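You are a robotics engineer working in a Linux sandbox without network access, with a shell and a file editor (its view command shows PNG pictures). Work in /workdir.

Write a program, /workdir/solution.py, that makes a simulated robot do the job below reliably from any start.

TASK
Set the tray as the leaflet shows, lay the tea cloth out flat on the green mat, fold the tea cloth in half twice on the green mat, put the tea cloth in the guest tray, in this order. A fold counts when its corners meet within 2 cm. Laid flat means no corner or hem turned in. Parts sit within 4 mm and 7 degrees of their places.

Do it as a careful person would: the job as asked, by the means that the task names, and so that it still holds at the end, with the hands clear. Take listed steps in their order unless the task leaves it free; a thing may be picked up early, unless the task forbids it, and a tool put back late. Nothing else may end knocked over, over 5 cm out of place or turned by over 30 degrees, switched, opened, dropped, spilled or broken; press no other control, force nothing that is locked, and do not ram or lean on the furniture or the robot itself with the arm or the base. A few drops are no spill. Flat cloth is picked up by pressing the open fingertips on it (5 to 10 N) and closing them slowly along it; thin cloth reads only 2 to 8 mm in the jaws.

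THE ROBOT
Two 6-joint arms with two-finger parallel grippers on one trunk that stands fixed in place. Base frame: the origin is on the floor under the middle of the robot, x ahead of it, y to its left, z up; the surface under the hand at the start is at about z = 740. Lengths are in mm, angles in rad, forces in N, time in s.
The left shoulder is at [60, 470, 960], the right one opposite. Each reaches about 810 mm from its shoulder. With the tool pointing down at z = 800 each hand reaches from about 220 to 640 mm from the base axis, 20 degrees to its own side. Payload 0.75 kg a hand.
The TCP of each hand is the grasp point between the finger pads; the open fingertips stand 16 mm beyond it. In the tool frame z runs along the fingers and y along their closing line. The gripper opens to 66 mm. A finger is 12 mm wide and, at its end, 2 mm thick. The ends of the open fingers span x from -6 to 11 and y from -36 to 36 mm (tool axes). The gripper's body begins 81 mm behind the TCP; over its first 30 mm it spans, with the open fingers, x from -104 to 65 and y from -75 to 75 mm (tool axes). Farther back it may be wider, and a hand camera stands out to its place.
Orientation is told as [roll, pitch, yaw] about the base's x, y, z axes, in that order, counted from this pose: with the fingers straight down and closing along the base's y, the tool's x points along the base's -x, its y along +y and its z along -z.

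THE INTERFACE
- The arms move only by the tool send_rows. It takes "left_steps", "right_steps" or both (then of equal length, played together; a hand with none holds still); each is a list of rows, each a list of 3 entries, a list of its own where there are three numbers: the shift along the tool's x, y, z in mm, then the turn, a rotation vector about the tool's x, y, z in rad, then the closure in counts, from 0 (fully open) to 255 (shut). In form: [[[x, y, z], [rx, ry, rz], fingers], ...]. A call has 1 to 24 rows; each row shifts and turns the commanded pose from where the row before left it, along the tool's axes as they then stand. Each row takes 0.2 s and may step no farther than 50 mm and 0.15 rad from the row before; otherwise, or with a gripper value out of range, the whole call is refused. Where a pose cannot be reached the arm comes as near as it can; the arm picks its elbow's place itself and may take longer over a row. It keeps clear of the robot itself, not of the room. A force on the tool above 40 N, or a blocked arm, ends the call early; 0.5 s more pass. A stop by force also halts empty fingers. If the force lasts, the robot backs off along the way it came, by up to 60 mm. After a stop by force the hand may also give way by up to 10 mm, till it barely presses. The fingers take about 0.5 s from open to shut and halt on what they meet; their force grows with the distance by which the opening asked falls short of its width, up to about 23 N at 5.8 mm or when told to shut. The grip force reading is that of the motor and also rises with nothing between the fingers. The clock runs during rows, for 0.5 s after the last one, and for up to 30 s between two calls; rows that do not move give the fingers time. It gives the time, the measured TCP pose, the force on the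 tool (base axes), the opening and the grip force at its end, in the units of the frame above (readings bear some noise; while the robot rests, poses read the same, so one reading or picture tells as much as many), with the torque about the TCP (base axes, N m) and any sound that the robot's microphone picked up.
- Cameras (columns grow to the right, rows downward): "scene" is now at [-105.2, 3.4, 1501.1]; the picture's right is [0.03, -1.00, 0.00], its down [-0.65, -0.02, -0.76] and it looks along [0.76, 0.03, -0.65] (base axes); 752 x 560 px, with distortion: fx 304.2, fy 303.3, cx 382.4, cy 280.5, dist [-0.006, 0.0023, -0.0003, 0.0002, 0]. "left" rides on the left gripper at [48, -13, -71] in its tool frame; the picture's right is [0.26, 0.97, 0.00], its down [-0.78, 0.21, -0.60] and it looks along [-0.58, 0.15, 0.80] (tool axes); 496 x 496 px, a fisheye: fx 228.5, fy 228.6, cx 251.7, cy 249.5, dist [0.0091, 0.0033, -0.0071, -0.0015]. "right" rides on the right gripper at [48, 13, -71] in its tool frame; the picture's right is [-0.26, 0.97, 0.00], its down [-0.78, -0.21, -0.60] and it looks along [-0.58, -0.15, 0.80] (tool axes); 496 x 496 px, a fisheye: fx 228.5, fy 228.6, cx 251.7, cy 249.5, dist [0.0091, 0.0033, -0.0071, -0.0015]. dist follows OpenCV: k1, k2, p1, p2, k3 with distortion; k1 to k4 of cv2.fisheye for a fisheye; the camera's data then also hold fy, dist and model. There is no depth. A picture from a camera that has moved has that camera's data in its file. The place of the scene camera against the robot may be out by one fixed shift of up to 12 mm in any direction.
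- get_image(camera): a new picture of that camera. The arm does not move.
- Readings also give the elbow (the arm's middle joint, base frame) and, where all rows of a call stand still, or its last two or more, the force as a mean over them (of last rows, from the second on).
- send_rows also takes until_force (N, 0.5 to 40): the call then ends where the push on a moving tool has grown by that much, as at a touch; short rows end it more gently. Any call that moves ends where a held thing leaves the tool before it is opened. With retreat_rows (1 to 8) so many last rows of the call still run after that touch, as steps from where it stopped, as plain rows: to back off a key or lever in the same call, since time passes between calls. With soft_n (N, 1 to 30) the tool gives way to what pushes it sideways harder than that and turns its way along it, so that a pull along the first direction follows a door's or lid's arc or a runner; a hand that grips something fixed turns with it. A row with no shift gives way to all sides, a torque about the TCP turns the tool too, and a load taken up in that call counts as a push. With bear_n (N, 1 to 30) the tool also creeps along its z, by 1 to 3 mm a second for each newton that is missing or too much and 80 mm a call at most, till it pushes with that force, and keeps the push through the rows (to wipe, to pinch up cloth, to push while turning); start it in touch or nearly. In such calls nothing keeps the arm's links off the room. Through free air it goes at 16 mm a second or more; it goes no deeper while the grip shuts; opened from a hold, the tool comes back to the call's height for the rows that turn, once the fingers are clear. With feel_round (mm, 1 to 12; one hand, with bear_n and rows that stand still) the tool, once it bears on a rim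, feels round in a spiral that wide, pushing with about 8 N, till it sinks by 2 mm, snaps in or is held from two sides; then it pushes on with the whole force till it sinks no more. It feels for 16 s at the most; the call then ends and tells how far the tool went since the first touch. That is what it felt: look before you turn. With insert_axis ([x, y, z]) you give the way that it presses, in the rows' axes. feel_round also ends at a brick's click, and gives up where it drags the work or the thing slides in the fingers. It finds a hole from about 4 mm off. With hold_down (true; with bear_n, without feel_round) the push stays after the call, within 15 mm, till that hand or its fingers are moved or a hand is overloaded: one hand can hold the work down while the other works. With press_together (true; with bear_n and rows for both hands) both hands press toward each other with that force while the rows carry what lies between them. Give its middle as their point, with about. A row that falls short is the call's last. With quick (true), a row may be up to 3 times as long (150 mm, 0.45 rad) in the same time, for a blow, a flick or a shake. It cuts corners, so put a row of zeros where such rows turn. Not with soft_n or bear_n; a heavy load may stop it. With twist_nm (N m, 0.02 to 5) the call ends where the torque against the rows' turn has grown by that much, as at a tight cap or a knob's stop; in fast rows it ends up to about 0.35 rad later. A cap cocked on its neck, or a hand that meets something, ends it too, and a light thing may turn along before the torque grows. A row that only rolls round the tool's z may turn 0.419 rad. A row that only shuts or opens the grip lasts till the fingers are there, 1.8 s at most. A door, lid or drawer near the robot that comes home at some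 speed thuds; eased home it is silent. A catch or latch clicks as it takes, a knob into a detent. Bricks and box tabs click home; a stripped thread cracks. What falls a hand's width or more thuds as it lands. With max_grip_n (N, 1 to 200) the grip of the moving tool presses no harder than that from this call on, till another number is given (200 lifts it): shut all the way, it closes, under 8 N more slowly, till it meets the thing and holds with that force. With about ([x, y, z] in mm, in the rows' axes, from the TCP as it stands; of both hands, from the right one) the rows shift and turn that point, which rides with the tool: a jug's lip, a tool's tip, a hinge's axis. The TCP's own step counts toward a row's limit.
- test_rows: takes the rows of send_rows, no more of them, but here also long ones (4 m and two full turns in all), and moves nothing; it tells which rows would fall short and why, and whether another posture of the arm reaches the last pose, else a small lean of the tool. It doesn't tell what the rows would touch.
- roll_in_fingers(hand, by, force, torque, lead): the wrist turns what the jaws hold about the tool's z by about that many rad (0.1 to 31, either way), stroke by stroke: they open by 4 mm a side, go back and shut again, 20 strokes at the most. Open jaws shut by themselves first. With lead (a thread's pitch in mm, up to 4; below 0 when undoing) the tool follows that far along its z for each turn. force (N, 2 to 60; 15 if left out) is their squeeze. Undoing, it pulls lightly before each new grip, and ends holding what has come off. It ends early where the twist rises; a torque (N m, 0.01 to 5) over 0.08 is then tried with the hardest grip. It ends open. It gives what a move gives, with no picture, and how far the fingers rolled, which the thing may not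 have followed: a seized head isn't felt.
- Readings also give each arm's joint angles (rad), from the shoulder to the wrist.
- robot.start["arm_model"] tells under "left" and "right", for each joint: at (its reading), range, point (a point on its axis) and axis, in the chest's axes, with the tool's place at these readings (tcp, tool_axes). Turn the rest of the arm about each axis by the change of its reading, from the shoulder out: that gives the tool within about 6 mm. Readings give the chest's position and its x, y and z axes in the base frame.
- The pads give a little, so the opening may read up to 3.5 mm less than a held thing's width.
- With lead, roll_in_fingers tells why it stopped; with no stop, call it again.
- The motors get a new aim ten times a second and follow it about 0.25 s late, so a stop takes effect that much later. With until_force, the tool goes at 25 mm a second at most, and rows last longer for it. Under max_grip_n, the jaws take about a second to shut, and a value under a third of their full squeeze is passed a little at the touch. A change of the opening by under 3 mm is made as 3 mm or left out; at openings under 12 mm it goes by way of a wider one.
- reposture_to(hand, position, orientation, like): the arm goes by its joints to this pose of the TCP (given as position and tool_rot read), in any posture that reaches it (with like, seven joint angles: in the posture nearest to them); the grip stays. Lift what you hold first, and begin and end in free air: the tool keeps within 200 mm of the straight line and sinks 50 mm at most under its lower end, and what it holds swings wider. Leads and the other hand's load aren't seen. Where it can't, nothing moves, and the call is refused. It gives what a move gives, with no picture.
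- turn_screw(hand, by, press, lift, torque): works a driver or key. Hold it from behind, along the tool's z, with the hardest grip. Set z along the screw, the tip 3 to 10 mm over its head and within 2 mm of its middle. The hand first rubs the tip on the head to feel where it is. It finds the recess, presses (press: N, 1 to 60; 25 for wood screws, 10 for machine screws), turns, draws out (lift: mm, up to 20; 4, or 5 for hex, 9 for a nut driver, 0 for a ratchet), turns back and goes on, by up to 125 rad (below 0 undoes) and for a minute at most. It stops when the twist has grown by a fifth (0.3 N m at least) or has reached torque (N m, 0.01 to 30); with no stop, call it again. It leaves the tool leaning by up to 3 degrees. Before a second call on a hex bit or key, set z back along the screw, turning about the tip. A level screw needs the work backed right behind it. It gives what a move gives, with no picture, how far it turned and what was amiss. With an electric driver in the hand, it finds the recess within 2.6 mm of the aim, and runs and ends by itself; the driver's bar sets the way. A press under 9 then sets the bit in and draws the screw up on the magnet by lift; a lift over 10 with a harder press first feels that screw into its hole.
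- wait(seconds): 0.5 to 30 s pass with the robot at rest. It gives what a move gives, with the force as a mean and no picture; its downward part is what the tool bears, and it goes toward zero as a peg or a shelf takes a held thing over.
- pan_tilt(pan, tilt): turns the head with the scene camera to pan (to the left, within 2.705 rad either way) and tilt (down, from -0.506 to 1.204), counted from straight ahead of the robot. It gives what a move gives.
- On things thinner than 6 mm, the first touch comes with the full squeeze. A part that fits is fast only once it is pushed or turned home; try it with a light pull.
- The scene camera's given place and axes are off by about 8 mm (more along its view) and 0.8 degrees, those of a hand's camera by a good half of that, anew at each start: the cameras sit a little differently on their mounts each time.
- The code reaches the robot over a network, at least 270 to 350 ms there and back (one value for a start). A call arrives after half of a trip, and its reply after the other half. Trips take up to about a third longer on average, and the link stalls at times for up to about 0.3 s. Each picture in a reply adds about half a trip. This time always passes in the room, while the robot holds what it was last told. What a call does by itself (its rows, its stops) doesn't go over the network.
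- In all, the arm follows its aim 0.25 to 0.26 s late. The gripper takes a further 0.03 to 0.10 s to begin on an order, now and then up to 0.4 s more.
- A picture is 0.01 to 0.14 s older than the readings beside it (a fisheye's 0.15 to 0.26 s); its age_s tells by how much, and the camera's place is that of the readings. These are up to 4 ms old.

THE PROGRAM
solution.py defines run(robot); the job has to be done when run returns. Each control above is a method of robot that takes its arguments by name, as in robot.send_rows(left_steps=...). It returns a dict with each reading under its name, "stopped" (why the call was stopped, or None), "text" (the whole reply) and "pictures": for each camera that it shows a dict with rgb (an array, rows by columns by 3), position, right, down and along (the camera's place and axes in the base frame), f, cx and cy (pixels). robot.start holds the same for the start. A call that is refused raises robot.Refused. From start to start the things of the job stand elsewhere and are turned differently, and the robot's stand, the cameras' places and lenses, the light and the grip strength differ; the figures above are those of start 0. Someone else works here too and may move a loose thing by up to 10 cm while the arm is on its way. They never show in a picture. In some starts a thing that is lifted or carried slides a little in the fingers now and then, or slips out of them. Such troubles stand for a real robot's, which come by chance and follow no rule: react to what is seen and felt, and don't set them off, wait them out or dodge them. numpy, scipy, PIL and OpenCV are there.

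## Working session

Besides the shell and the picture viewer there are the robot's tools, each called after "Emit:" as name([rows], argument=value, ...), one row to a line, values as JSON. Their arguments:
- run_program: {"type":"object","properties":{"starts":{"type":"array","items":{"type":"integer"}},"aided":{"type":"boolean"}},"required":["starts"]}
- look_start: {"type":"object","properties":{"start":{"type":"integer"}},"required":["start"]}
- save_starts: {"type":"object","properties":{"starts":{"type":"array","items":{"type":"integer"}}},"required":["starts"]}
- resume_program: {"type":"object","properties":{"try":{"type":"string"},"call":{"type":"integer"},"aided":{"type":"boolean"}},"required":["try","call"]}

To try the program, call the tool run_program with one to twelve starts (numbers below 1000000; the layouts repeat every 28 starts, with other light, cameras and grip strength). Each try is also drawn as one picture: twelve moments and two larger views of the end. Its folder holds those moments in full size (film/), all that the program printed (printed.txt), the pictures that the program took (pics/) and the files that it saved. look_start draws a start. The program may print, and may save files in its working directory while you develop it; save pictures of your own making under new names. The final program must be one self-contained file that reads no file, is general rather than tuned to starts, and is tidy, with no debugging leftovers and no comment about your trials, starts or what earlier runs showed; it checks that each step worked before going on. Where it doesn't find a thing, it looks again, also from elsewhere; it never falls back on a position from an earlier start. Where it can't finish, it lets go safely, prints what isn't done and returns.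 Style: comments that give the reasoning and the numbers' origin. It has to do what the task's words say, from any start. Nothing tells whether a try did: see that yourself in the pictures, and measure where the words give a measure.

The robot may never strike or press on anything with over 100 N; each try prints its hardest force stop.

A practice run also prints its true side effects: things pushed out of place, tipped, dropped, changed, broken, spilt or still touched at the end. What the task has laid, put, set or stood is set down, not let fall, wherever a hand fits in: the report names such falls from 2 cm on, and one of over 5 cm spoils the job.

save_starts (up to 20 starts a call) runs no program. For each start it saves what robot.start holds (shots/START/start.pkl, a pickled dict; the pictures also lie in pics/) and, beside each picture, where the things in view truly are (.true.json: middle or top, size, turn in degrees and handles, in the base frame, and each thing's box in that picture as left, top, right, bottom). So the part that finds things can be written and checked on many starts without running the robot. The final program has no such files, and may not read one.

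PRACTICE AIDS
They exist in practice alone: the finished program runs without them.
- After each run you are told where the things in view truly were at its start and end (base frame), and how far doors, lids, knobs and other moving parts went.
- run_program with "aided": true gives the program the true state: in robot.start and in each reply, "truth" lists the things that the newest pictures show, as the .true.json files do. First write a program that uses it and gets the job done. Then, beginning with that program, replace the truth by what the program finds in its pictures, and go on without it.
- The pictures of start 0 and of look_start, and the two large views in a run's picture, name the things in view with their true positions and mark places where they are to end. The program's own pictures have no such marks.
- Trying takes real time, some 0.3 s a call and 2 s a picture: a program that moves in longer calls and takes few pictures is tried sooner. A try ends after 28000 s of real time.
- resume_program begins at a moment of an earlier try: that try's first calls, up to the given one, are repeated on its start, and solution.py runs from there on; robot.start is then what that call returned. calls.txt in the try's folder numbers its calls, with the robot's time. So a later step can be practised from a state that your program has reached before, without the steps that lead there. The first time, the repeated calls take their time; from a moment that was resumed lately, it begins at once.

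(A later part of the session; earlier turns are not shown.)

```bash
cd /workdir && cat src/80_cloth.py src/86_cloth.py
```

```text
# ------------------------------------------------------ handling the cloth

PINCH_FORCE = 7.0       # N on the open fingertips; the task says 5 to 10
CORNER_GRIP = 42.0      # openings to pinch from: narrow at a corner, to gather little,
WIDE_GRIP = 58.0        # and wide where it is crumpled, so that all layers buckle
CORNER_TILT = 0.3       # keeps the grippers' bodies apart at the two ends of a hem
# How a hanging strip comes down taut while its foot stays put, from a catenary that
# friction just holds: the hand's way ahead and its height, as shares of the length.
LAYING = np.array([[0, 1.05], [0.17, 0.93], [0.35, 0.82], [0.52, 0.69], [0.68, 0.54], [0.8, 0.41],
                   [0.88, 0.29], [0.94, 0.18], [0.98, 0.08], [1, 0]])


def rising(start, end):
    """Stations from one to another, up first and across later."""
    shares = np.arange(1, 7)[:, None] / 6
    return start + shares ** np.array([1.5, 1.5, 0.8, 1.5, 1.5])[:len(start)] * (end - start)


def laying(start, end, length):
    """Stations that lay down what hangs by that length. What the way has beyond the length
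    is used up early: brushing over the mat turns the hem backward, so that it can't tuck in."""
    way = norm((end - start)[:2])
    brushed = np.minimum(np.linspace(0, 2.2, len(LAYING)), 1) * max(way - length, 0)
    ahead = LAYING[:, 0] * length + brushed
    stations = start + (ahead / ahead[-1])[:, None] * (end - start)
    stations[:, 2] = end[2] + LAYING[:, 1] * length
    return stations


def upper(axes):
    """The way from a leaning hand's middle to its upper finger; nil if both are level."""
    return axes[:, 1] * np.clip(axes[2, 1] / 0.4, -1, 1)


class Pair:
    """Both hands as they hold one line of the cloth. A station is that line's middle (x, y, z),
    its bearing from the right hand to the left, and its length."""

    def __init__(self, arms, room, poses, upright=False):
        self.arms, self.room = arms, room
        left, right = (poses[hand][0] for hand in HANDS)
        self.start = np.r_[(left + right) / 2, bearing(left - right), norm((left - right)[:2])]
        self.axes = {hand: tool_axes(yaw_of(axes), CORNER_TILT) if upright else axes
                     for hand, (_, axes) in poses.items()}

    def station(self, xy, z, turned=0.0):
        return np.r_[xy, z, self.start[3] + turned, self.start[4]]

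    def paths(self, stations, leans=0.0):
        """The hands' poses at the stations, leaning back by so much; None if they can't reach or would meet."""
        paths = {hand: [] for hand in HANDS}
        for (x, y, z, angle, span), lean in zip(stations, np.broadcast_to(leans, len(stations))):
            swing = turn(-lean * at(heading(angle), 0.0)) @ about_z(angle - self.start[3])
            poses = [self.arms.swung(hand, at([x, y] + SIDE[hand] * span / 2 * heading(angle), z),
                                     swing @ self.axes[hand]) for hand in HANDS]
            if not all(poses) or hands_apart(poses) < 0 or min(self.room.clearance(pose, 0.0) for pose in poses) < 3:
                return None
            for hand, pose in zip(HANDS, poses):
                paths[hand].append(pose)
        return paths

    def go(self, stations, speed, leans=0.0, **options):
        paths = self.paths(stations, leans)
        if paths is None:
            raise Trouble("the hands can't reach where the cloth has to go")
        self.arms.move(paths, speed, **options)


class ClothHands:
    """Looking at the cloth, pinching it, stroking it and letting it go."""

    def __init__(self, arms, room):
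        self.arms, self.room = arms, room
        self.mat, self.tray = arms.calibration.value["mat"], arms.calibration.value["tray"]

    def survey(self):
        """The cloth's outline from the scene camera, with the hands out of the way."""
        self.arms.park()
        scene = self.arms.look("scene")
        self.room.find_leaflet(scene, self.mat)
        self.room.find_basket(scene, self.tray)
        shape = Shape.seen(scene, self.mat[:2], (560, 1300))
        if shape is None:
            raise Trouble("the tea cloth is not to be seen")
        return shape

    def free_width(self):
        """The stretch of y over which the mat is free of the basket."""
        ys = self.mat[1] + np.arange(-200.0, 201.0, 2.0)
        xs = self.mat[0] + np.arange(-170.0, 171.0, 20.0)
        free = self.room.beside("basket", np.stack(np.meshgrid(xs, ys), -1)).min(1) > 0
        return ys[0], ys[np.argmin(np.r_[free, False]) - 1]

    def margin(self, points):
        """How far points lie inside the mat and off the basket."""
        return min((MAT_SIZE / 2 - abs(local(self.mat, points))).min(), self.room.beside("basket", points).min())

    def fits(self, hand, pose, opening):
        return pose is not None and self.arms.reaches(hand, pose) and self.room.clearance(pose, opening) > 2

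    def come_over(self, poses, opening):
        """To low poses; from afar by way of a height that clears all on the table."""
        paths = {}
        for hand, (point, axes) in poses.items():
            above = None
            if norm((self.arms.pose(hand)[0] - point)[:2]) > 100:
                above = self.arms.swung(hand, at(point + [0, 50 * SIDE[hand], 0], max(point[2], 880.0)), axes)
            paths[hand] = [above or (point, axes), (point, axes)]
        self.arms.move(paths, opening=opening)

    def close_up(self, poses, height, size):
        """Hover over the poses and outline the cloth there with each hand's own camera."""
        self.come_over({hand: self.arms.swung(hand, point + height * UP, axes) or (point + 45 * UP, axes)
                        for hand, (point, axes) in poses.items()}, FULL_OPEN)
        self.arms.grip(poses, [FULL_OPEN])
        return {hand: Shape.seen(self.arms.look(hand), point, size, point[2], size / 400, 1000)
                for hand, (point, _) in poses.items()}

    def touching(self, hand, xy, yaw, opening, liked=0.0):
        """Both fingertips on the cloth round xy, closing across yaw, and tilted as near to `liked` as
        reach and room allow. The tilt is about the closing line, so that both fingers press alike."""
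        floor = TRAY_FLOOR if self.room.beside("tray", xy) < 0 else TABLE
        for tilt in sorted(np.arange(-0.32, 0.86, 0.04), key=lambda tilt: abs(tilt - liked)):
            axes = tool_axes(yaw, tilt)
            # Tilted, a fingertip stands on its corner, 5 mm from its middle.
            point = at(xy, floor) - axes @ np.array([5.0, 0, 0.9]) * np.clip(tilt / 0.15, -1, 1)
            if self.arms.reaches(hand, (point, axes)) and self.arms.joints(hand, (point + 45 * UP, axes)) is not None \
                    and self.room.clearance((point, axes), opening, ["tray"] * (floor > TABLE)) > 4:
                return point, axes
        return None

    def corner_pose(self, hand, shape, corner, yaw, opening=CORNER_GRIP):
        """The pinch nearest to a corner that has both fingertips well on the cloth, or None.
        A pinch far from the tip would crumple it, so a narrow corner is first tried astride."""
        across = left_of(heading(yaw)) * (opening / 2 + 1)
        line = corner.tip + np.arange(-10, 11, 2)[:, None] * left_of(corner.inward)
        for inset in np.arange(22.0, 37.0 if opening == CORNER_GRIP else 80.0, 2.0):
            spots = line + inset * corner.inward
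            margins = np.minimum(shape.depth(spots + across), shape.depth(spots - across))
            if margins.max() > 5.5:
                return self.touching(hand, spots[margins.argmax()], yaw, opening, CORNER_TILT)
        spots = line + 24 * corner.inward
        if opening == CORNER_GRIP and abs(heading(yaw) @ corner.inward) > 0.65:
            return self.touching(hand, spots[shape.depth(spots).argmax()], yaw, opening, CORNER_TILT)
        return None

    def corner_poses(self, hand, shape, corner):
        """The best few pinches. Closing across the corner leaves the least crease; other ways
        serve where reach or room forbid that."""
        poses = []
        for twist in (0.0, 0.4, -0.4, 0.8, -0.8, np.pi / 2):
            for flip in (0.0, np.pi):
                pose = len(poses) < 5 and self.corner_pose(hand, shape, corner, bearing(corner.inward) + twist + flip)
                poses += [pose] if pose else []
        return poses

    def bear_down(self, poses, force):
        """From just above, press the fingertips on the cloth. Returns each aim's height over its pose."""
        self.arms.move({hand: (point - 2 * UP, axes) for hand, (point, axes) in poses.items()}, SLOW, free=False)
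        return {hand: raised - 2 for hand, raised in self.arms.press(poses, force).items()}

    def pinch(self, poses, opening, lift=20.0, within=np.inf):
        """Press the open fingertips on the cloth, close slowly and lift a little. Returns the hands
        that got nothing. within is how far off the hands may come down along their closing lines."""
        arms, aimed = self.arms, poses
        self.come_over({hand: (point + 30 * UP, axes) for hand, (point, axes) in poses.items()}, opening)
        for last in (False, False, True):
            self.bear_down(aimed, PINCH_FORCE)
            off = {hand: (arms.pose(hand)[0] - point) @ axes[:, 1] for hand, (point, axes) in poses.items()}
            aimed = {hand: (point - off[hand] * axes[:, 1], axes) for hand, (point, axes) in aimed.items() if abs(off[hand]) > within}
            if last or not aimed:
                break
            arms.move({hand: (arms.pose(hand)[0] + 4 * UP, axes) for hand, (_, axes) in aimed.items()}, SLOW)
            arms.move({hand: (point + 30 * UP, axes) for hand, (point, axes) in aimed.items()}, 14)
        # Under 12 mm the jaws go by way of a wider opening, so the last step is one jump.
        arms.glide(poses, np.linspace(opening, 14, 9)[1:])
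        arms.grip(poses, [0, 0])
        arms.move({hand: (point + lift * UP, axes) for hand, (point, axes) in poses.items()}, SLOW)
        return [hand for hand in poses if not arms.holds(hand)]

    def pinch_corners(self, corners, poses):
        """Pinch {hand: corner} at about these poses, each placed anew by a close look.
        Returns how far from the tips the hands hold."""
        insets = {}
        for opening in (CORNER_GRIP, WIDE_GRIP):
            for hand, near in self.close_up(poses, 70.0, 180.0).items():
                # A corner that stands up shows elsewhere from here than from the scene camera.
                on_cloth = near is not None and near.depth(poses[hand][0][:2]) > 0
                found = near and (near.nearest(corners[hand].tip, 25 if on_cloth else 45) or corners[hand])
                pose = found and self.corner_pose(hand, near, found, yaw_of(poses[hand][1]), opening)
                if not pose and not on_cloth:
                    raise Trouble("a corner of the tea cloth is not where it was")
                pose = pose or poses[hand]
                poses, insets[hand] = {**poses, hand: pose}, norm(pose[0][:2] - found.tip)
            poses = {hand: poses[hand] for hand in self.pinch(poses, opening)}
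            if not poses:
                return insets
        raise Trouble("a corner of the tea cloth could not be pinched")

    def unpinch(self, hands, opening):
        """The pinch backwards: pressing while the fingers open irons its crease out."""
        poses = {}
        for hand in hands:
            point, axes = self.arms.pose(hand)
            poses[hand] = self.touching(hand, point[:2], yaw_of(axes), opening, CORNER_TILT)
        pressing = {hand: pose for hand, pose in poses.items() if pose}
        if pressing and hands_apart([pressing.get(hand) or self.arms.pose(hand) for hand in HANDS]) > 2:
            self.bear_down(pressing, PINCH_FORCE - 1)
        self.arms.glide(hands, np.r_[np.linspace(14, opening, 6), opening, opening])
        self.back_off(hands)

    def let_go(self, hands):
        self.arms.grip(hands, [32.0])
        self.back_off(hands)

    def slip_off(self, hands):
        """Leaning hands let go: the lower finger stays while the jaws open, then slides out from under."""
        poses = {hand: self.arms.pose(hand) for hand in hands}
        poses = {hand: (point + 7 * upper(axes), axes) for hand, (point, axes) in poses.items()}
        self.arms.move(poses, 4, opening=14.0)
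        self.arms.grip(hands, [14.0])
        # They right themselves as they back away, or the wrists would meet the trunk.
        paths = {hand: [self.arms.swung(hand, point + rise * UP - back * unit(at(axes[:, 2], 0.0)),
                                        turn(righted * unit(np.cross(UP, axes[:, 2]))) @ axes)
                        for back, rise, righted in ((20, 16, 0.12), (33, 48, 0.25), (36, 95, 0.3))]
                 for hand, (point, axes) in poses.items()}
        for legs, opening in ((slice(0, 1), 14.0), (slice(1, 3), (14.0, 60.0))):
            self.arms.move({hand: [pose for pose in path[legs] if pose] for hand, path in paths.items() if any(path[legs])},
                           SLOW, opening)

    def back_off(self, hands):
        self.arms.shift(hands, lambda axes: (12 * UP, 20 * UP - 50 * axes[:, 2]), 14)

    def stroking(self, hand, points):
        """The poses of a stroke with shut fingers through these points, or None."""
        yaw = bearing(np.mean(points, 0) - SHOULDER[hand][:2])
        farthest = max(points, key=lambda xy: norm(xy - SHOULDER[hand][:2]))
        for yaw in (yaw, yaw + 0.6, yaw - 0.6):
            pose = self.touching(hand, farthest, yaw, 0.0)
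            if pose:
                path = [(pose[0] + at(xy - farthest, 0.0), pose[1]) for xy in points]
                if all(self.fits(hand, pose, 0.0) for pose in path):
                    return path
        return None

    def stroke(self, paths):
        """Press shut fingertips on the cloth and slide them: the cloth clings to them more than to the mat."""
        starts = {hand: path[0] for hand, path in paths.items()}
        self.come_over({hand: (point + 35 * UP, axes) for hand, (point, axes) in starts.items()}, 0.0)
        heights = self.bear_down(starts, PINCH_FORCE)
        self.arms.move({hand: [(point + (heights[hand] - 1) * UP, axes) for point, axes in path]
                        for hand, path in paths.items()}, SLOW, free=False)
        self.back_off(paths)


# ------------------------------------------------- the cloth from start to end

PACKET_GRIP = 52.0


class Cloth(Folding):

    def packet(self, shape, yaw):
        """The place of a cloth that lies neatly folded twice, turned by about yaw; else None."""
        place = np.r_[shape.place[:2], yaw + wrap(shape.place[2] - yaw, np.pi / 2)]
        self.measured = shape.size, shape.area / HALF ** 2
        return place if (abs(shape.size - 157) < 20).all() and shape.area > 0.85 * HALF ** 2 else None

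    def in_tray(self, shape):
        return (abs(local(self.tray, shape.outline) - COMPARTMENT) < COMPARTMENT_SIZE / 2 + 4).all()

    def into_tray(self, place):
        """Pinch the middle of the first crease, which closes all four layers, and draw the packet
        into the tray with that side ahead."""
        arms, out, yaw = self.arms, heading(place[2]), place[2] - np.pi / 2
        middle = world(place, [-HALF / 2, 0])
        pose = self.touching("right", middle + 16 * out, yaw, PACKET_GRIP, -0.2)
        near = pose and self.close_up({"right": pose}, 70.0, 180.0)["right"]
        pose = near and self.touching("right", near.inside(middle, out, 16), yaw, PACKET_GRIP, -0.2)
        if not pose:
            raise Trouble("there is no room to pinch the folded cloth")
        if self.pinch({"right": pose}, PACKET_GRIP, 25.0) or arms.opening["right"] < 2:
            raise Trouble("the folded cloth could not be pinched")
        start, box = pose[0][:2], np.r_[world(self.tray, COMPARTMENT), self.tray[2]]
        turned = wrap(box[2] - yaw - 1) + 1

        def station(xy, height, share, lean):
            axes = turn(at(lean * heading(box[2]), 0.0)) @ tool_axes(yaw + share * turned, -0.2 * (1 - share))
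            pose = arms.swung("right", at(xy, TABLE + height), axes)
            if not self.fits("right", pose, 14.0):
                raise Trouble("the way into the tray is not free")
            return pose

        before = world(box, [0, 140])
        arms.move({"right": [station(start + share * (before - start), height, turning, lean)
                             for share, height, turning, lean in CARRY]
                   + [station(world(box, [0, y]), height, 1, lean) for y, height, lean in STOW]}, 10)
        self.slip_off(["right"])
        return box[2] + np.pi / 2

    def fold_and_stow(self):
        """Each round looks at the cloth and takes the next step. A fold that has gone awry is
        opened again by laying the cloth out anew."""
        folds, yaw = 0, 0.0
        for _ in range(ROUNDS):
            try:
                shape = self.survey()
                packet = self.packet(shape, yaw) if folds == 2 else None
                strip = self.strip(shape) if folds else None
                if packet is not None and self.in_tray(shape):
                    return
                if packet is not None:
                    yaw = self.into_tray(packet)
                elif strip is None:
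                    folds = 0
                    shape = self.spread()
                    folds = 1
                    self.first_fold(shape)
                elif self.can_pick(strip):
                    yaw = self.second_fold(strip)[2]
                    folds = 2
                else:
                    self.slide_for_pick(strip)
            except Trouble as trouble:
                self.recover(trouble)
        raise Trouble("the tea cloth is not folded and in the tray")


ROUNDS = 16
CARRY = ((0.3, 35, 0.4, 0.0), (0.65, 45, 0.8, 0.2), (1.0, 55, 1.0, 0.45))
STOW = ((60, 60, 0.6), (-10, 45, 0.72), (-52, 24, 0.72))
```

```bash
cd /workdir && cat src/40_arms.py src/50_room.py
```

```text
# ------------------------------------------------------------------ motion
# A joint comes to rest short of its aim by its friction, and the shoulder and elbow sag.
# Both were read off joint angles against commands and are added to the aim beforehand.

FRICTION = np.array([2.3, 12.5, 7.0, 2.5, 3.0, 2.5]) * 1e-3     # rad
TAKE_UP = np.array([2.0, 2.0, 5.0, 4.0, 4.0, 4.0]) * 1e-3       # travel over which it is added
STIFFNESS = 2.0                         # N per mm that the aim lies below a surface
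FULL_OPEN = 66.0
FAST, STEADY, SLOW = 34.0, 20.0, 8.0    # mm a row
TRUNK_FRONT, TRUNK_SIDE = 183.0, 330.0  # the robot keeps its wrists out of this space
TURN_ARM = 300.0                        # a turn of 1 rad counts as so many mm of path


def sag(hand, q):
    elbow, wrist = (norm((p - SHOULDER[hand])[:2]) for p in forward(hand, q)[2:])
    return np.array([0, 2.3e-5 * (elbow + 1.4 * wrist), 2.7e-5 * (wrist - elbow), 0, 0, 0])


def between(a, b, share):
    """The pose that share of the way from pose a to pose b."""
    return a[0] + share * (b[0] - a[0]), a[1] @ turn(share * turn_of(a[1].T @ b[1]))


class Arms:
    """Both arms in the calibrated frame. A pose is (fingertips' middle, tool axes)."""

    def __init__(self, robot):
        self.robot = robot
        self.calibration = Calibration(np.zeros(3), np.zeros(3))
        self.q, self.opening, self.force = {}, {}, {}
        self._read(robot.start)
        self.aim = {hand: self.q[hand] - sag(hand, self.q[hand]) for hand in HANDS}
        self.closure = {hand: 0 for hand in HANDS}

    def _read(self, reply):
        self.reply = reply
        for hand in HANDS:
            axes = Rotation.from_euler("xyz", reply[hand + "_tool_rot"]).as_matrix() @ tool_axes(0.0)
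            q = inverse(hand, np.array(reply[hand + "_position"], float), axes)
            read = np.array(reply[hand + "_joint angles"])[[0, 1, 3, 4, 5, 6]] * JOINT_SIGN[hand]
            self.q[hand] = q if q is not None and abs(q - read).max() < 0.02 else read
            self.opening[hand] = reply[hand + "_grip_width"]
            self.force[hand] = np.array(reply.get(hand + "_mean force", reply[hand + "_contact_force"]))

    def pose(self, hand, q=None):
        position, axes = self.calibration.tool(hand, self.q[hand] if q is None else q)
        return position + axes @ TIP, axes

    def joints(self, hand, pose):
        return self.calibration.joints(hand, pose[0] - pose[1] @ TIP, pose[1])

    def look(self, camera):
        view = View(camera, self.robot.get_image(camera=camera)["pictures"][camera])
        view.opening = self.opening.get(camera)
        view.image *= self.calibration.gain.get(camera, 1)
        return self.calibration.place(view)

    def _send(self, aims, **options):
        """Play joint aims, one a row and hand. Returns whether a force that was asked for stopped it."""
        count = len(next(iter(aims.values())))
        size, first = int(np.ceil(count / np.ceil(count / 24))), 0
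        held = {hand: self.opening[hand] for hand in aims if self.holds(hand) and aims[hand][-1][1] == 255}
        while first < count:
            chunks = {hand: series[first:first + size] for hand, series in aims.items()}
            try:
                reply = self.robot.send_rows(**{hand + "_steps": self._rows(hand, chunks[hand]) for hand in aims}, **options)
            except self.robot.Refused as refusal:
                raise Trouble("a move was refused: %s" % refusal) from None
            self._read(reply)
            for hand in aims:
                self.aim[hand], self.closure[hand] = chunks[hand][-1]
            stopped = reply["stopped"]
            if stopped:
                for hand in aims:       # a stop sets the command to the measured pose
                    self.aim[hand] = self.q[hand].copy()
                if "as was asked" in stopped:
                    return True
                # Cloth that only brushes a pad counts as a thing that got lost, too.
                if "left the tool" not in stopped or any(self.opening[hand] < max(0.6, width - 12) for hand, width in held.items()):
                    raise Trouble("a move was " + stopped.split(";")[0])
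                first += max(int(re.search(r"row (\d+)", stopped)[1]) - 2, 1)
                continue
            short = re.findall(r"short by ([\d.]+) mm", reply["text"])
            if short:
                for hand in aims:       # the command now lies where the arm got to
                    self.aim[hand] = self.q[hand] - sag(hand, self.q[hand])
                if max(map(float, short)) > 12:
                    raise Trouble("an arm fell short of its aim")
            first += size
        return False

    def _rows(self, hand, aims):
        poses = [forward(hand, aim)[:2] for aim in [self.aim[hand]] + [aim for aim, _ in aims]]
        return [[((b[0] - a[0]) @ a[1]).round(3).tolist(), turn_of(a[1].T @ b[1]).round(5).tolist(), int(closure)]
                for a, b, (_, closure) in zip(poses, poses[1:], aims)]

    def holds(self, hand):
        return self.closure[hand] == 255 and self.opening[hand] > 0.6

    def _track(self, hand, poses, lengths, shares):
        """Joint angles at those shares of a chain of straight lines from the present pose."""
        chain = [self.pose(hand)] + poses
        ends = np.r_[0, np.cumsum(lengths)]
        track = []
        for s in shares * ends[-1]:
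            i = min(np.searchsorted(ends, s, "right"), len(poses)) - 1
            track.append(self.joints(hand, between(chain[i], chain[i + 1], (s - ends[i]) / lengths[i])))
        if track[-1] is None:
            raise Trouble("the %s hand can't reach %s" % (hand, poses[-1][0].round()))
        # Where the line leaves the arm's range, the joints go straight across the gap.
        track = [self.q[hand]] + track
        known = [i for i, q in enumerate(track) if q is not None]
        return np.array([np.interp(np.arange(1, len(track)), known, [track[i][j] for i in known])
                         for j in range(6)]).T

    def _lengths(self, hand, poses):
        chain = [self.pose(hand)] + poses
        return [max(norm(b[0] - a[0]), TURN_ARM * norm(turn_of(a[1].T @ b[1])), 1e-3)
                for a, b in zip(chain, chain[1:])]

    def move(self, paths, speed=FAST, opening=None, free=True, **options):
        """Move hands through poses: paths is {hand: pose or list of poses}. Paths with equally
        many poses keep step. opening is one width, or two between which it changes on the way.
        free says that the hands end clear of everything."""
        paths = {hand: path if isinstance(path, list) else [path] for hand, path in paths.items()}
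        lengths = {hand: self._lengths(hand, path) for hand, path in paths.items()}
        if len({len(path) for path in paths.values()}) == 1:
            lengths = dict.fromkeys(paths, np.max(list(lengths.values()), 0))
        length = max(sum(legs) for legs in lengths.values())
        count = int(np.ceil(length / speed))
        for _ in range(9):
            # Ease in and out, so that nothing swings and the joints end on their friction's edge.
            pace = np.ones(count)
            if length > 8:
                pace = np.r_[0.5, pace[1:], 0.55, 0.25]
            shares = np.cumsum(pace) / pace.sum()
            tracks = {hand: self._track(hand, path, lengths[hand], shares) for hand, path in paths.items()}
            aims, leans = {}, {}
            for hand, track in tracks.items():
                closures = [self.closure[hand] if opening is None else
                            self.counts(np.interp(share, (0, 1), np.broadcast_to(opening, 2))) for share in shares]
                before = self.q[hand]
                lean = np.clip((self.aim[hand] + sag(hand, before) - before) / FRICTION, -1, 1)
                aims[hand], sure = [], np.zeros(6)
                for q, closure in zip(track, closures):
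                    lean = np.clip(lean + (q - before) / TAKE_UP, -1, 1)
                    sure = np.where((q - before) * lean >= 0, sure + abs(q - before), 0)
                    aims[hand].append((q - sag(hand, q) + lean * FRICTION, closure))
                    before = q
                leans[hand] = lean, sure > 2 * TAKE_UP
            if all(norm(shift) < 49 and norm(twist) < 0.147 for hand in aims for shift, twist, _ in self._rows(hand, aims[hand])):
                break
            count += 1 + count // 4
        else:
            raise Trouble("a wrist would have to spin round on the way")
        gaps = [hands_apart([self.pose(hand, tracks[hand][i] if hand in tracks else None) for hand in HANDS])
                for i in range(len(shares))]
        if min(gaps) < min(-4.0, gaps[0] - 1):      # the model is some 15 mm too fat
            raise Crowded()
        stopped = self._send(aims, **options)
        if free and not stopped:
            # What a joint still lacks is a steady error of the aim; later moves make up for it.
            for hand, (lean, moved) in leans.items():
                resting = self.q[hand] - sag(hand, self.q[hand]) + lean * FRICTION
                self.aim[hand] = np.where(moved, resting, self.aim[hand])
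        return stopped

    def centre(self, targets, offset=np.zeros(3), within=0.7):
        """Bring the fingertips, or a point at that offset from them in the tool's axes, over
        {hand: (x, y)}. Only the arm's foot and the wrist turn: they have little friction."""
        def spot(hand, q):
            position, axes = self.calibration.tool(hand, q)
            return (position + axes @ (TIP + offset))[:2]

        for _ in range(4):
            aims = {}
            for hand, target in targets.items():
                here = spot(hand, self.q[hand])
                if norm(target[:2] - here) > within:
                    joints = np.eye(6)[[0, 4]]
                    levers = np.array([spot(hand, self.q[hand] + 1e-3 * j) - here for j in joints]) / 1e-3
                    change = np.linalg.solve(levers.T, target[:2] - here) @ joints
                    aims[hand] = [(self.aim[hand] + np.clip(1.1 * change, -0.03, 0.03), self.closure[hand])]
            if not aims:
                break
            self._send(aims)

    @staticmethod
    def counts(opening):
        return int(round(255 * (1 - np.clip(opening / FULL_OPEN, 0, 1))))

    def grip(self, hands, openings, **options):
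        """Rows that stand still and take the fingers through these openings (mm)."""
        self._send({hand: [(self.aim[hand], self.counts(w)) for w in openings] for hand in hands}, **options)

    def glide(self, hands, openings):
        """The same at an even 0.2 s a row: a slight roll to and fro keeps rows from waiting."""
        roll = np.array([0, 0, 0, 0, 0, 0.002])
        aims = {hand: self.aim[hand] for hand in hands}
        self._send({hand: [(aims[hand] + i % 2 * roll, self.counts(w)) for i, w in enumerate(openings)] for hand in hands})

    def press(self, hands, force):
        """With the fingertips on something, shift their aim until they push with about that force.
        Returns how far each aim was raised."""
        raised = dict.fromkeys(hands, 0.0)
        for _ in range(5):
            aims = {}
            for hand in hands:
                step = np.clip((self.force[hand][2] - force) / STIFFNESS, -4, 3)
                position, axes = forward(hand, self.aim[hand])[:2]
                aim = inverse(hand, position + step * UP, axes)
                if abs(step) > 1.2 and aim is not None:
                    aims[hand] = [(aim, self.closure[hand])]
                    raised[hand] += step
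            if not aims:
                break
            self._send(aims)
        return raised

    def reaches(self, hand, pose):
        """Whether the pose leaves every joint room for corrections."""
        q = self.joints(hand, pose)
        if q is None or (q < JOINT_LOW + 0.09).any() or (q > JOINT_HIGH - 0.06).any():
            return False
        wrist = forward(hand, q)[3]
        return wrist[0] > TRUNK_FRONT or abs(wrist[1]) > TRUNK_SIDE

    def swung(self, hand, point, axes, least=0.0, most=1.3):
        """A pose at point: these axes with the fingers swung away from the shoulder (close by,
        toward it) just as far as the reach needs. None if there is none."""
        outward = bearing(point - SHOULDER[hand])
        for tilt in sorted(np.arange(least - 0.6, most + 1e-6, 0.03), key=lambda tilt: abs(tilt - least)):
            pose = np.array(point, float), turn(tilt * np.array([np.sin(outward), -np.cos(outward), 0])) @ axes
            if self.reaches(hand, pose):
                return pose
        return None

    def reaching(self, hand, point, yaw=None, least=0.0, most=1.0):
        """The same from upright fingers."""
        yaw = bearing(point - SHOULDER[hand]) if yaw is None else yaw
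        return self.swung(hand, point, tool_axes(yaw), least, most)

    def shift(self, hands, ways, speed):
        """Move hands through the offsets ways(tool axes) from where they are, as far as they reach."""
        paths = {}
        for hand in hands:
            point, axes = self.pose(hand)
            path = [self.swung(hand, point + way, axes) for way in ways(axes)]
            if any(path):
                paths[hand] = [pose for pose in path if pose]
        if paths:
            self.move(paths, speed)

    def parked(self, hand):
        """Beside the table's middle, where the hand hides nothing from the scene camera."""
        return np.array([290.0, 640.0 * SIDE[hand], 985.0]), tool_axes(0.0)

    def park(self, hands=HANDS):
        paths = {}
        for hand in hands:
            position, axes = self.pose(hand)
            # Up first: at 900 the fingertips clear all that stands on the table.
            rise = self.swung(hand, at(position, 900.0), axes) if position[2] < 880 else None
            paths[hand] = ([rise] if rise else []) + [self.parked(hand)]
        # Hands that are in each other's way go one by one; where rising would meet, straight out.
        for order in ([hands], [hands[:1], hands[1:]], [hands[1:], hands[:1]]):
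            for first in (0, -1):
                try:
                    for group in filter(None, order):
                        self.move({hand: paths[hand][first:] for hand in group})
                    return
                except Crowded:
                    pass
        raise Crowded()


def calibrate(arms):
    """Find mat and tray, and fit the errors of arms and cameras."""
    arms.park()
    for pan, tilt in ((0.0, 0.85), (0.0, 0.7), (0.25, 0.95), (-0.25, 0.95)):
        arms.robot.pan_tilt(pan=pan, tilt=tilt)
        arms.robot.wait(seconds=0.5)
        scene = arms.look("scene")
        mat, tray = find_mat_and_tray(scene)
        if mat is not None and tray is not None:
            break
    else:
        raise Trouble("the green mat or the guest tray was not found")
    calibration = arms.calibration = Calibration(mat, tray)
    views = {"scene": [scene], "left": [], "right": []}
    # Each hand looks at the edges from places and turns that move every joint. Entries:
    # x from the mat's middle, y from it toward the hand's side, height, yaw inward, tilt.
    near_mat = [(-160, 40, 980, 0.2, 0.0), (-60, 20, 900, 0.9, 0.4), (-150, 0, 890, -0.1, 0.0)]
    aside = [(-130, 290, 960, 0.5, 0.0), (0, 270, 900, 0.8, 0.0), (-140, 250, 900, 0.0, 0.35)]
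    for first in HANDS:
        for stations in zip(near_mat, aside):
            poses = {}
            for hand in HANDS:
                x, y, z, yaw, tilt = stations[hand != first]
                point = at(mat[:2] + [x, y * SIDE[hand]], z)
                point[0] = np.clip(point[0], 280, 430)      # short of the leaflet
                poses[hand] = arms.reaching(hand, point, -yaw * SIDE[hand], tilt)
            arms.move({hand: pose for hand, pose in poses.items() if pose})
            arms.grip(HANDS, [FULL_OPEN])
            for hand in HANDS:
                views[hand].append(arms.look(hand))
    for series in views.values():
        calibration.balance(series)
        for view in series:
            calibration.add(view, ["mat", "tray"] + ["fingers"] * (view.name in HANDS))
    fitted = calibration.solve()
    for hand in HANDS:
        if fitted.get((hand, "mat"), 0) < 200 or fitted.get((hand, "fingers"), 0) < 100:
            raise Trouble("the %s hand's camera could not be calibrated" % hand)
    return fitted



# --------------------------------------------------------------- obstacles

BASKET_SIZE = np.array([180.0, 200.0])
BASKET_TOP = TABLE + 30.0
BASKET_FLOOR = TABLE + 5.0
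LEAFLET_TOP = TABLE + 270.0
SPARE = {"basket": 7.0}     # known from the scene camera alone, and light enough to be swept away


# The gripper as boxes in its tool frame, from its silhouettes: the fingers' rails, the block
# on its stalk, the camera, the motor with the wrist.
HAND_BOXES = np.array([[[-38, -77, -112], [30, 77, -64]], [[-116, -30, -138], [-30, 30, -94]],
                       [[28, -28, -112], [66, 28, -55]], [[-42, -42, -235], [46, 42, -110]]]) - TIP
HAND_BODY = np.concatenate([np.stack(np.meshgrid(*(np.linspace(a, b, 2 + int((b - a) / 24)) for a, b in box.T)), -1)
                           .reshape(-1, 3) for box in HAND_BOXES])


def hand_points(opening):
    """Points all over a hand in its tool axes, counted from the fingertips' middle. A finger
    widens from 12 x 2 mm at its end to about 44 x 42 mm at the body."""
    fingers = [[x - TIP[0], s * (opening / 2 + y), -back] for back in (0, 8, 16, 26, 38, 52, 68, 84)
               for x in (max(-1.5 - 0.38 * back, -22), 3.5, min(8.5 + 0.2 * back, 22))
               for y in (0, 2 + back / 2) for s in (-1, 1)]
    return np.concatenate([HAND_BODY, fingers])


def hands_apart(poses):
    """The gap between the two grippers at these poses."""
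    if norm(poses[0][0] - poses[1][0]) > 450:
        return 100.0
    gaps = []
    for (position, axes), (other, other_axes) in (poses, poses[::-1]):
        points = ((position + hand_points(50.0) @ axes.T - other) @ other_axes)[:, None]
        beyond = np.maximum(HAND_BOXES[:, 0] - points, points - HAND_BOXES[:, 1])
        gaps.append((norm(np.maximum(beyond, 0)) + np.minimum(beyond.max(-1), 0)).min())
    return min(*gaps, 100.0)


class Room:
    """What stands on the table, each thing as an upright box with rounded corners."""

    def __init__(self):
        self.things = {}
        self.put("deck", (-130, 0, 0), (600, 1600), 845.0)     # the robot's own, as the hand cameras show it

    def put(self, name, place, size, top, rounding=0.0):
        self.things[name] = np.array(place, float), np.array(size) / 2 - rounding, top, rounding

    def beside(self, name, points):
        """How far points lie outside a thing, seen from above."""
        if name not in self.things:
            return np.full(np.shape(points)[:-1], np.inf)
        place, half, _, rounding = self.things[name]
        beyond = abs(local(place, points)) - half
        return norm(np.maximum(beyond, 0)) + np.minimum(beyond.max(-1), 0) - rounding

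    def distance(self, points, skip=()):
        """The least gap between any of the points and any thing."""
        return min((np.maximum(self.beside(name, points) - SPARE.get(name, 0), points[..., 2] - thing[2]).min()
                    for name, thing in self.things.items() if name not in skip), default=np.inf)

    def clearance(self, pose, opening, skip=()):
        """The gap that a hand leaves to the things, and its body to the table."""
        points = pose[0] + hand_points(opening) @ pose[1].T
        return min(self.distance(points, skip), points[:len(HAND_BODY), 2].min() - TABLE)

    def lift(self, points, skip=()):
        """How far points have to rise to pass 10 mm over all that lies within 12 mm of them."""
        return max(np.where(self.beside(name, points) < 12 + SPARE.get(name, 0), thing[2] + 10 - points[:, 2], 0).max()
                   for name, thing in self.things.items() if name not in skip)

    def find_basket(self, scene, tray):
        """By its size. Cloth in it hides stretches of the rim, so it is also tried with the cloth."""
        plan = Plan(scene, (480, 100), (560, 1100), BASKET_TOP - 5, 2.0)
        elsewhere = (abs(local(tray, plan.grid)) < TRAY_SIZE / 2 + 30).all(-1) | (self.beside("leaflet", plan.grid) < 0)
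        bamboo = opened(is_bamboo(plan.image) & ~elsewhere, 2)
        for mask in (bamboo, closed(bamboo | cloth_mask(plan), 3)):
            for outline in plan.blobs(mask, 1500):
                place, size = box_of(outline)
                within = (abs(local(place, plan.grid)) < size / 2).all(-1)
                if (abs(np.sort(size) - BASKET_SIZE) < 22).all() and bamboo[within].mean() > 0.05:
                    self.put("basket", place, np.maximum(size, BASKET_SIZE[np.argsort(size)]), BASKET_TOP, 25.0)
                    return

    def find_leaflet(self, scene, mat):
        """The leaflet leans back from its foot, which is the near border of the big pale patch."""
        plan = Plan(scene, mat[:2] + [290, 0], (320, 900), TABLE, 2.0)
        for outline in plan.blobs(opened(is_pale(plan.image), 3), 15000)[:1]:
            ys = np.unique(outline[:, 1])
            xs = np.array([outline[outline[:, 1] == y, 0].min() for y in ys])
            half = len(ys) // 2
            slope = np.median((xs[half:2 * half] - xs[:half]) / (ys[half:2 * half] - ys[:half]))
            foot = np.median(xs - slope * ys)
            ends = np.percentile(ys[abs(xs - slope * ys - foot) < 12], [0, 100])
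            place = np.array([foot + slope * ends.mean(), ends.mean(), -np.arctan(slope)])
            self.put("leaflet", np.r_[world(place, [90, 0]), place[2]], (180, np.ptp(ends) + 10), LEAFLET_TOP)
```

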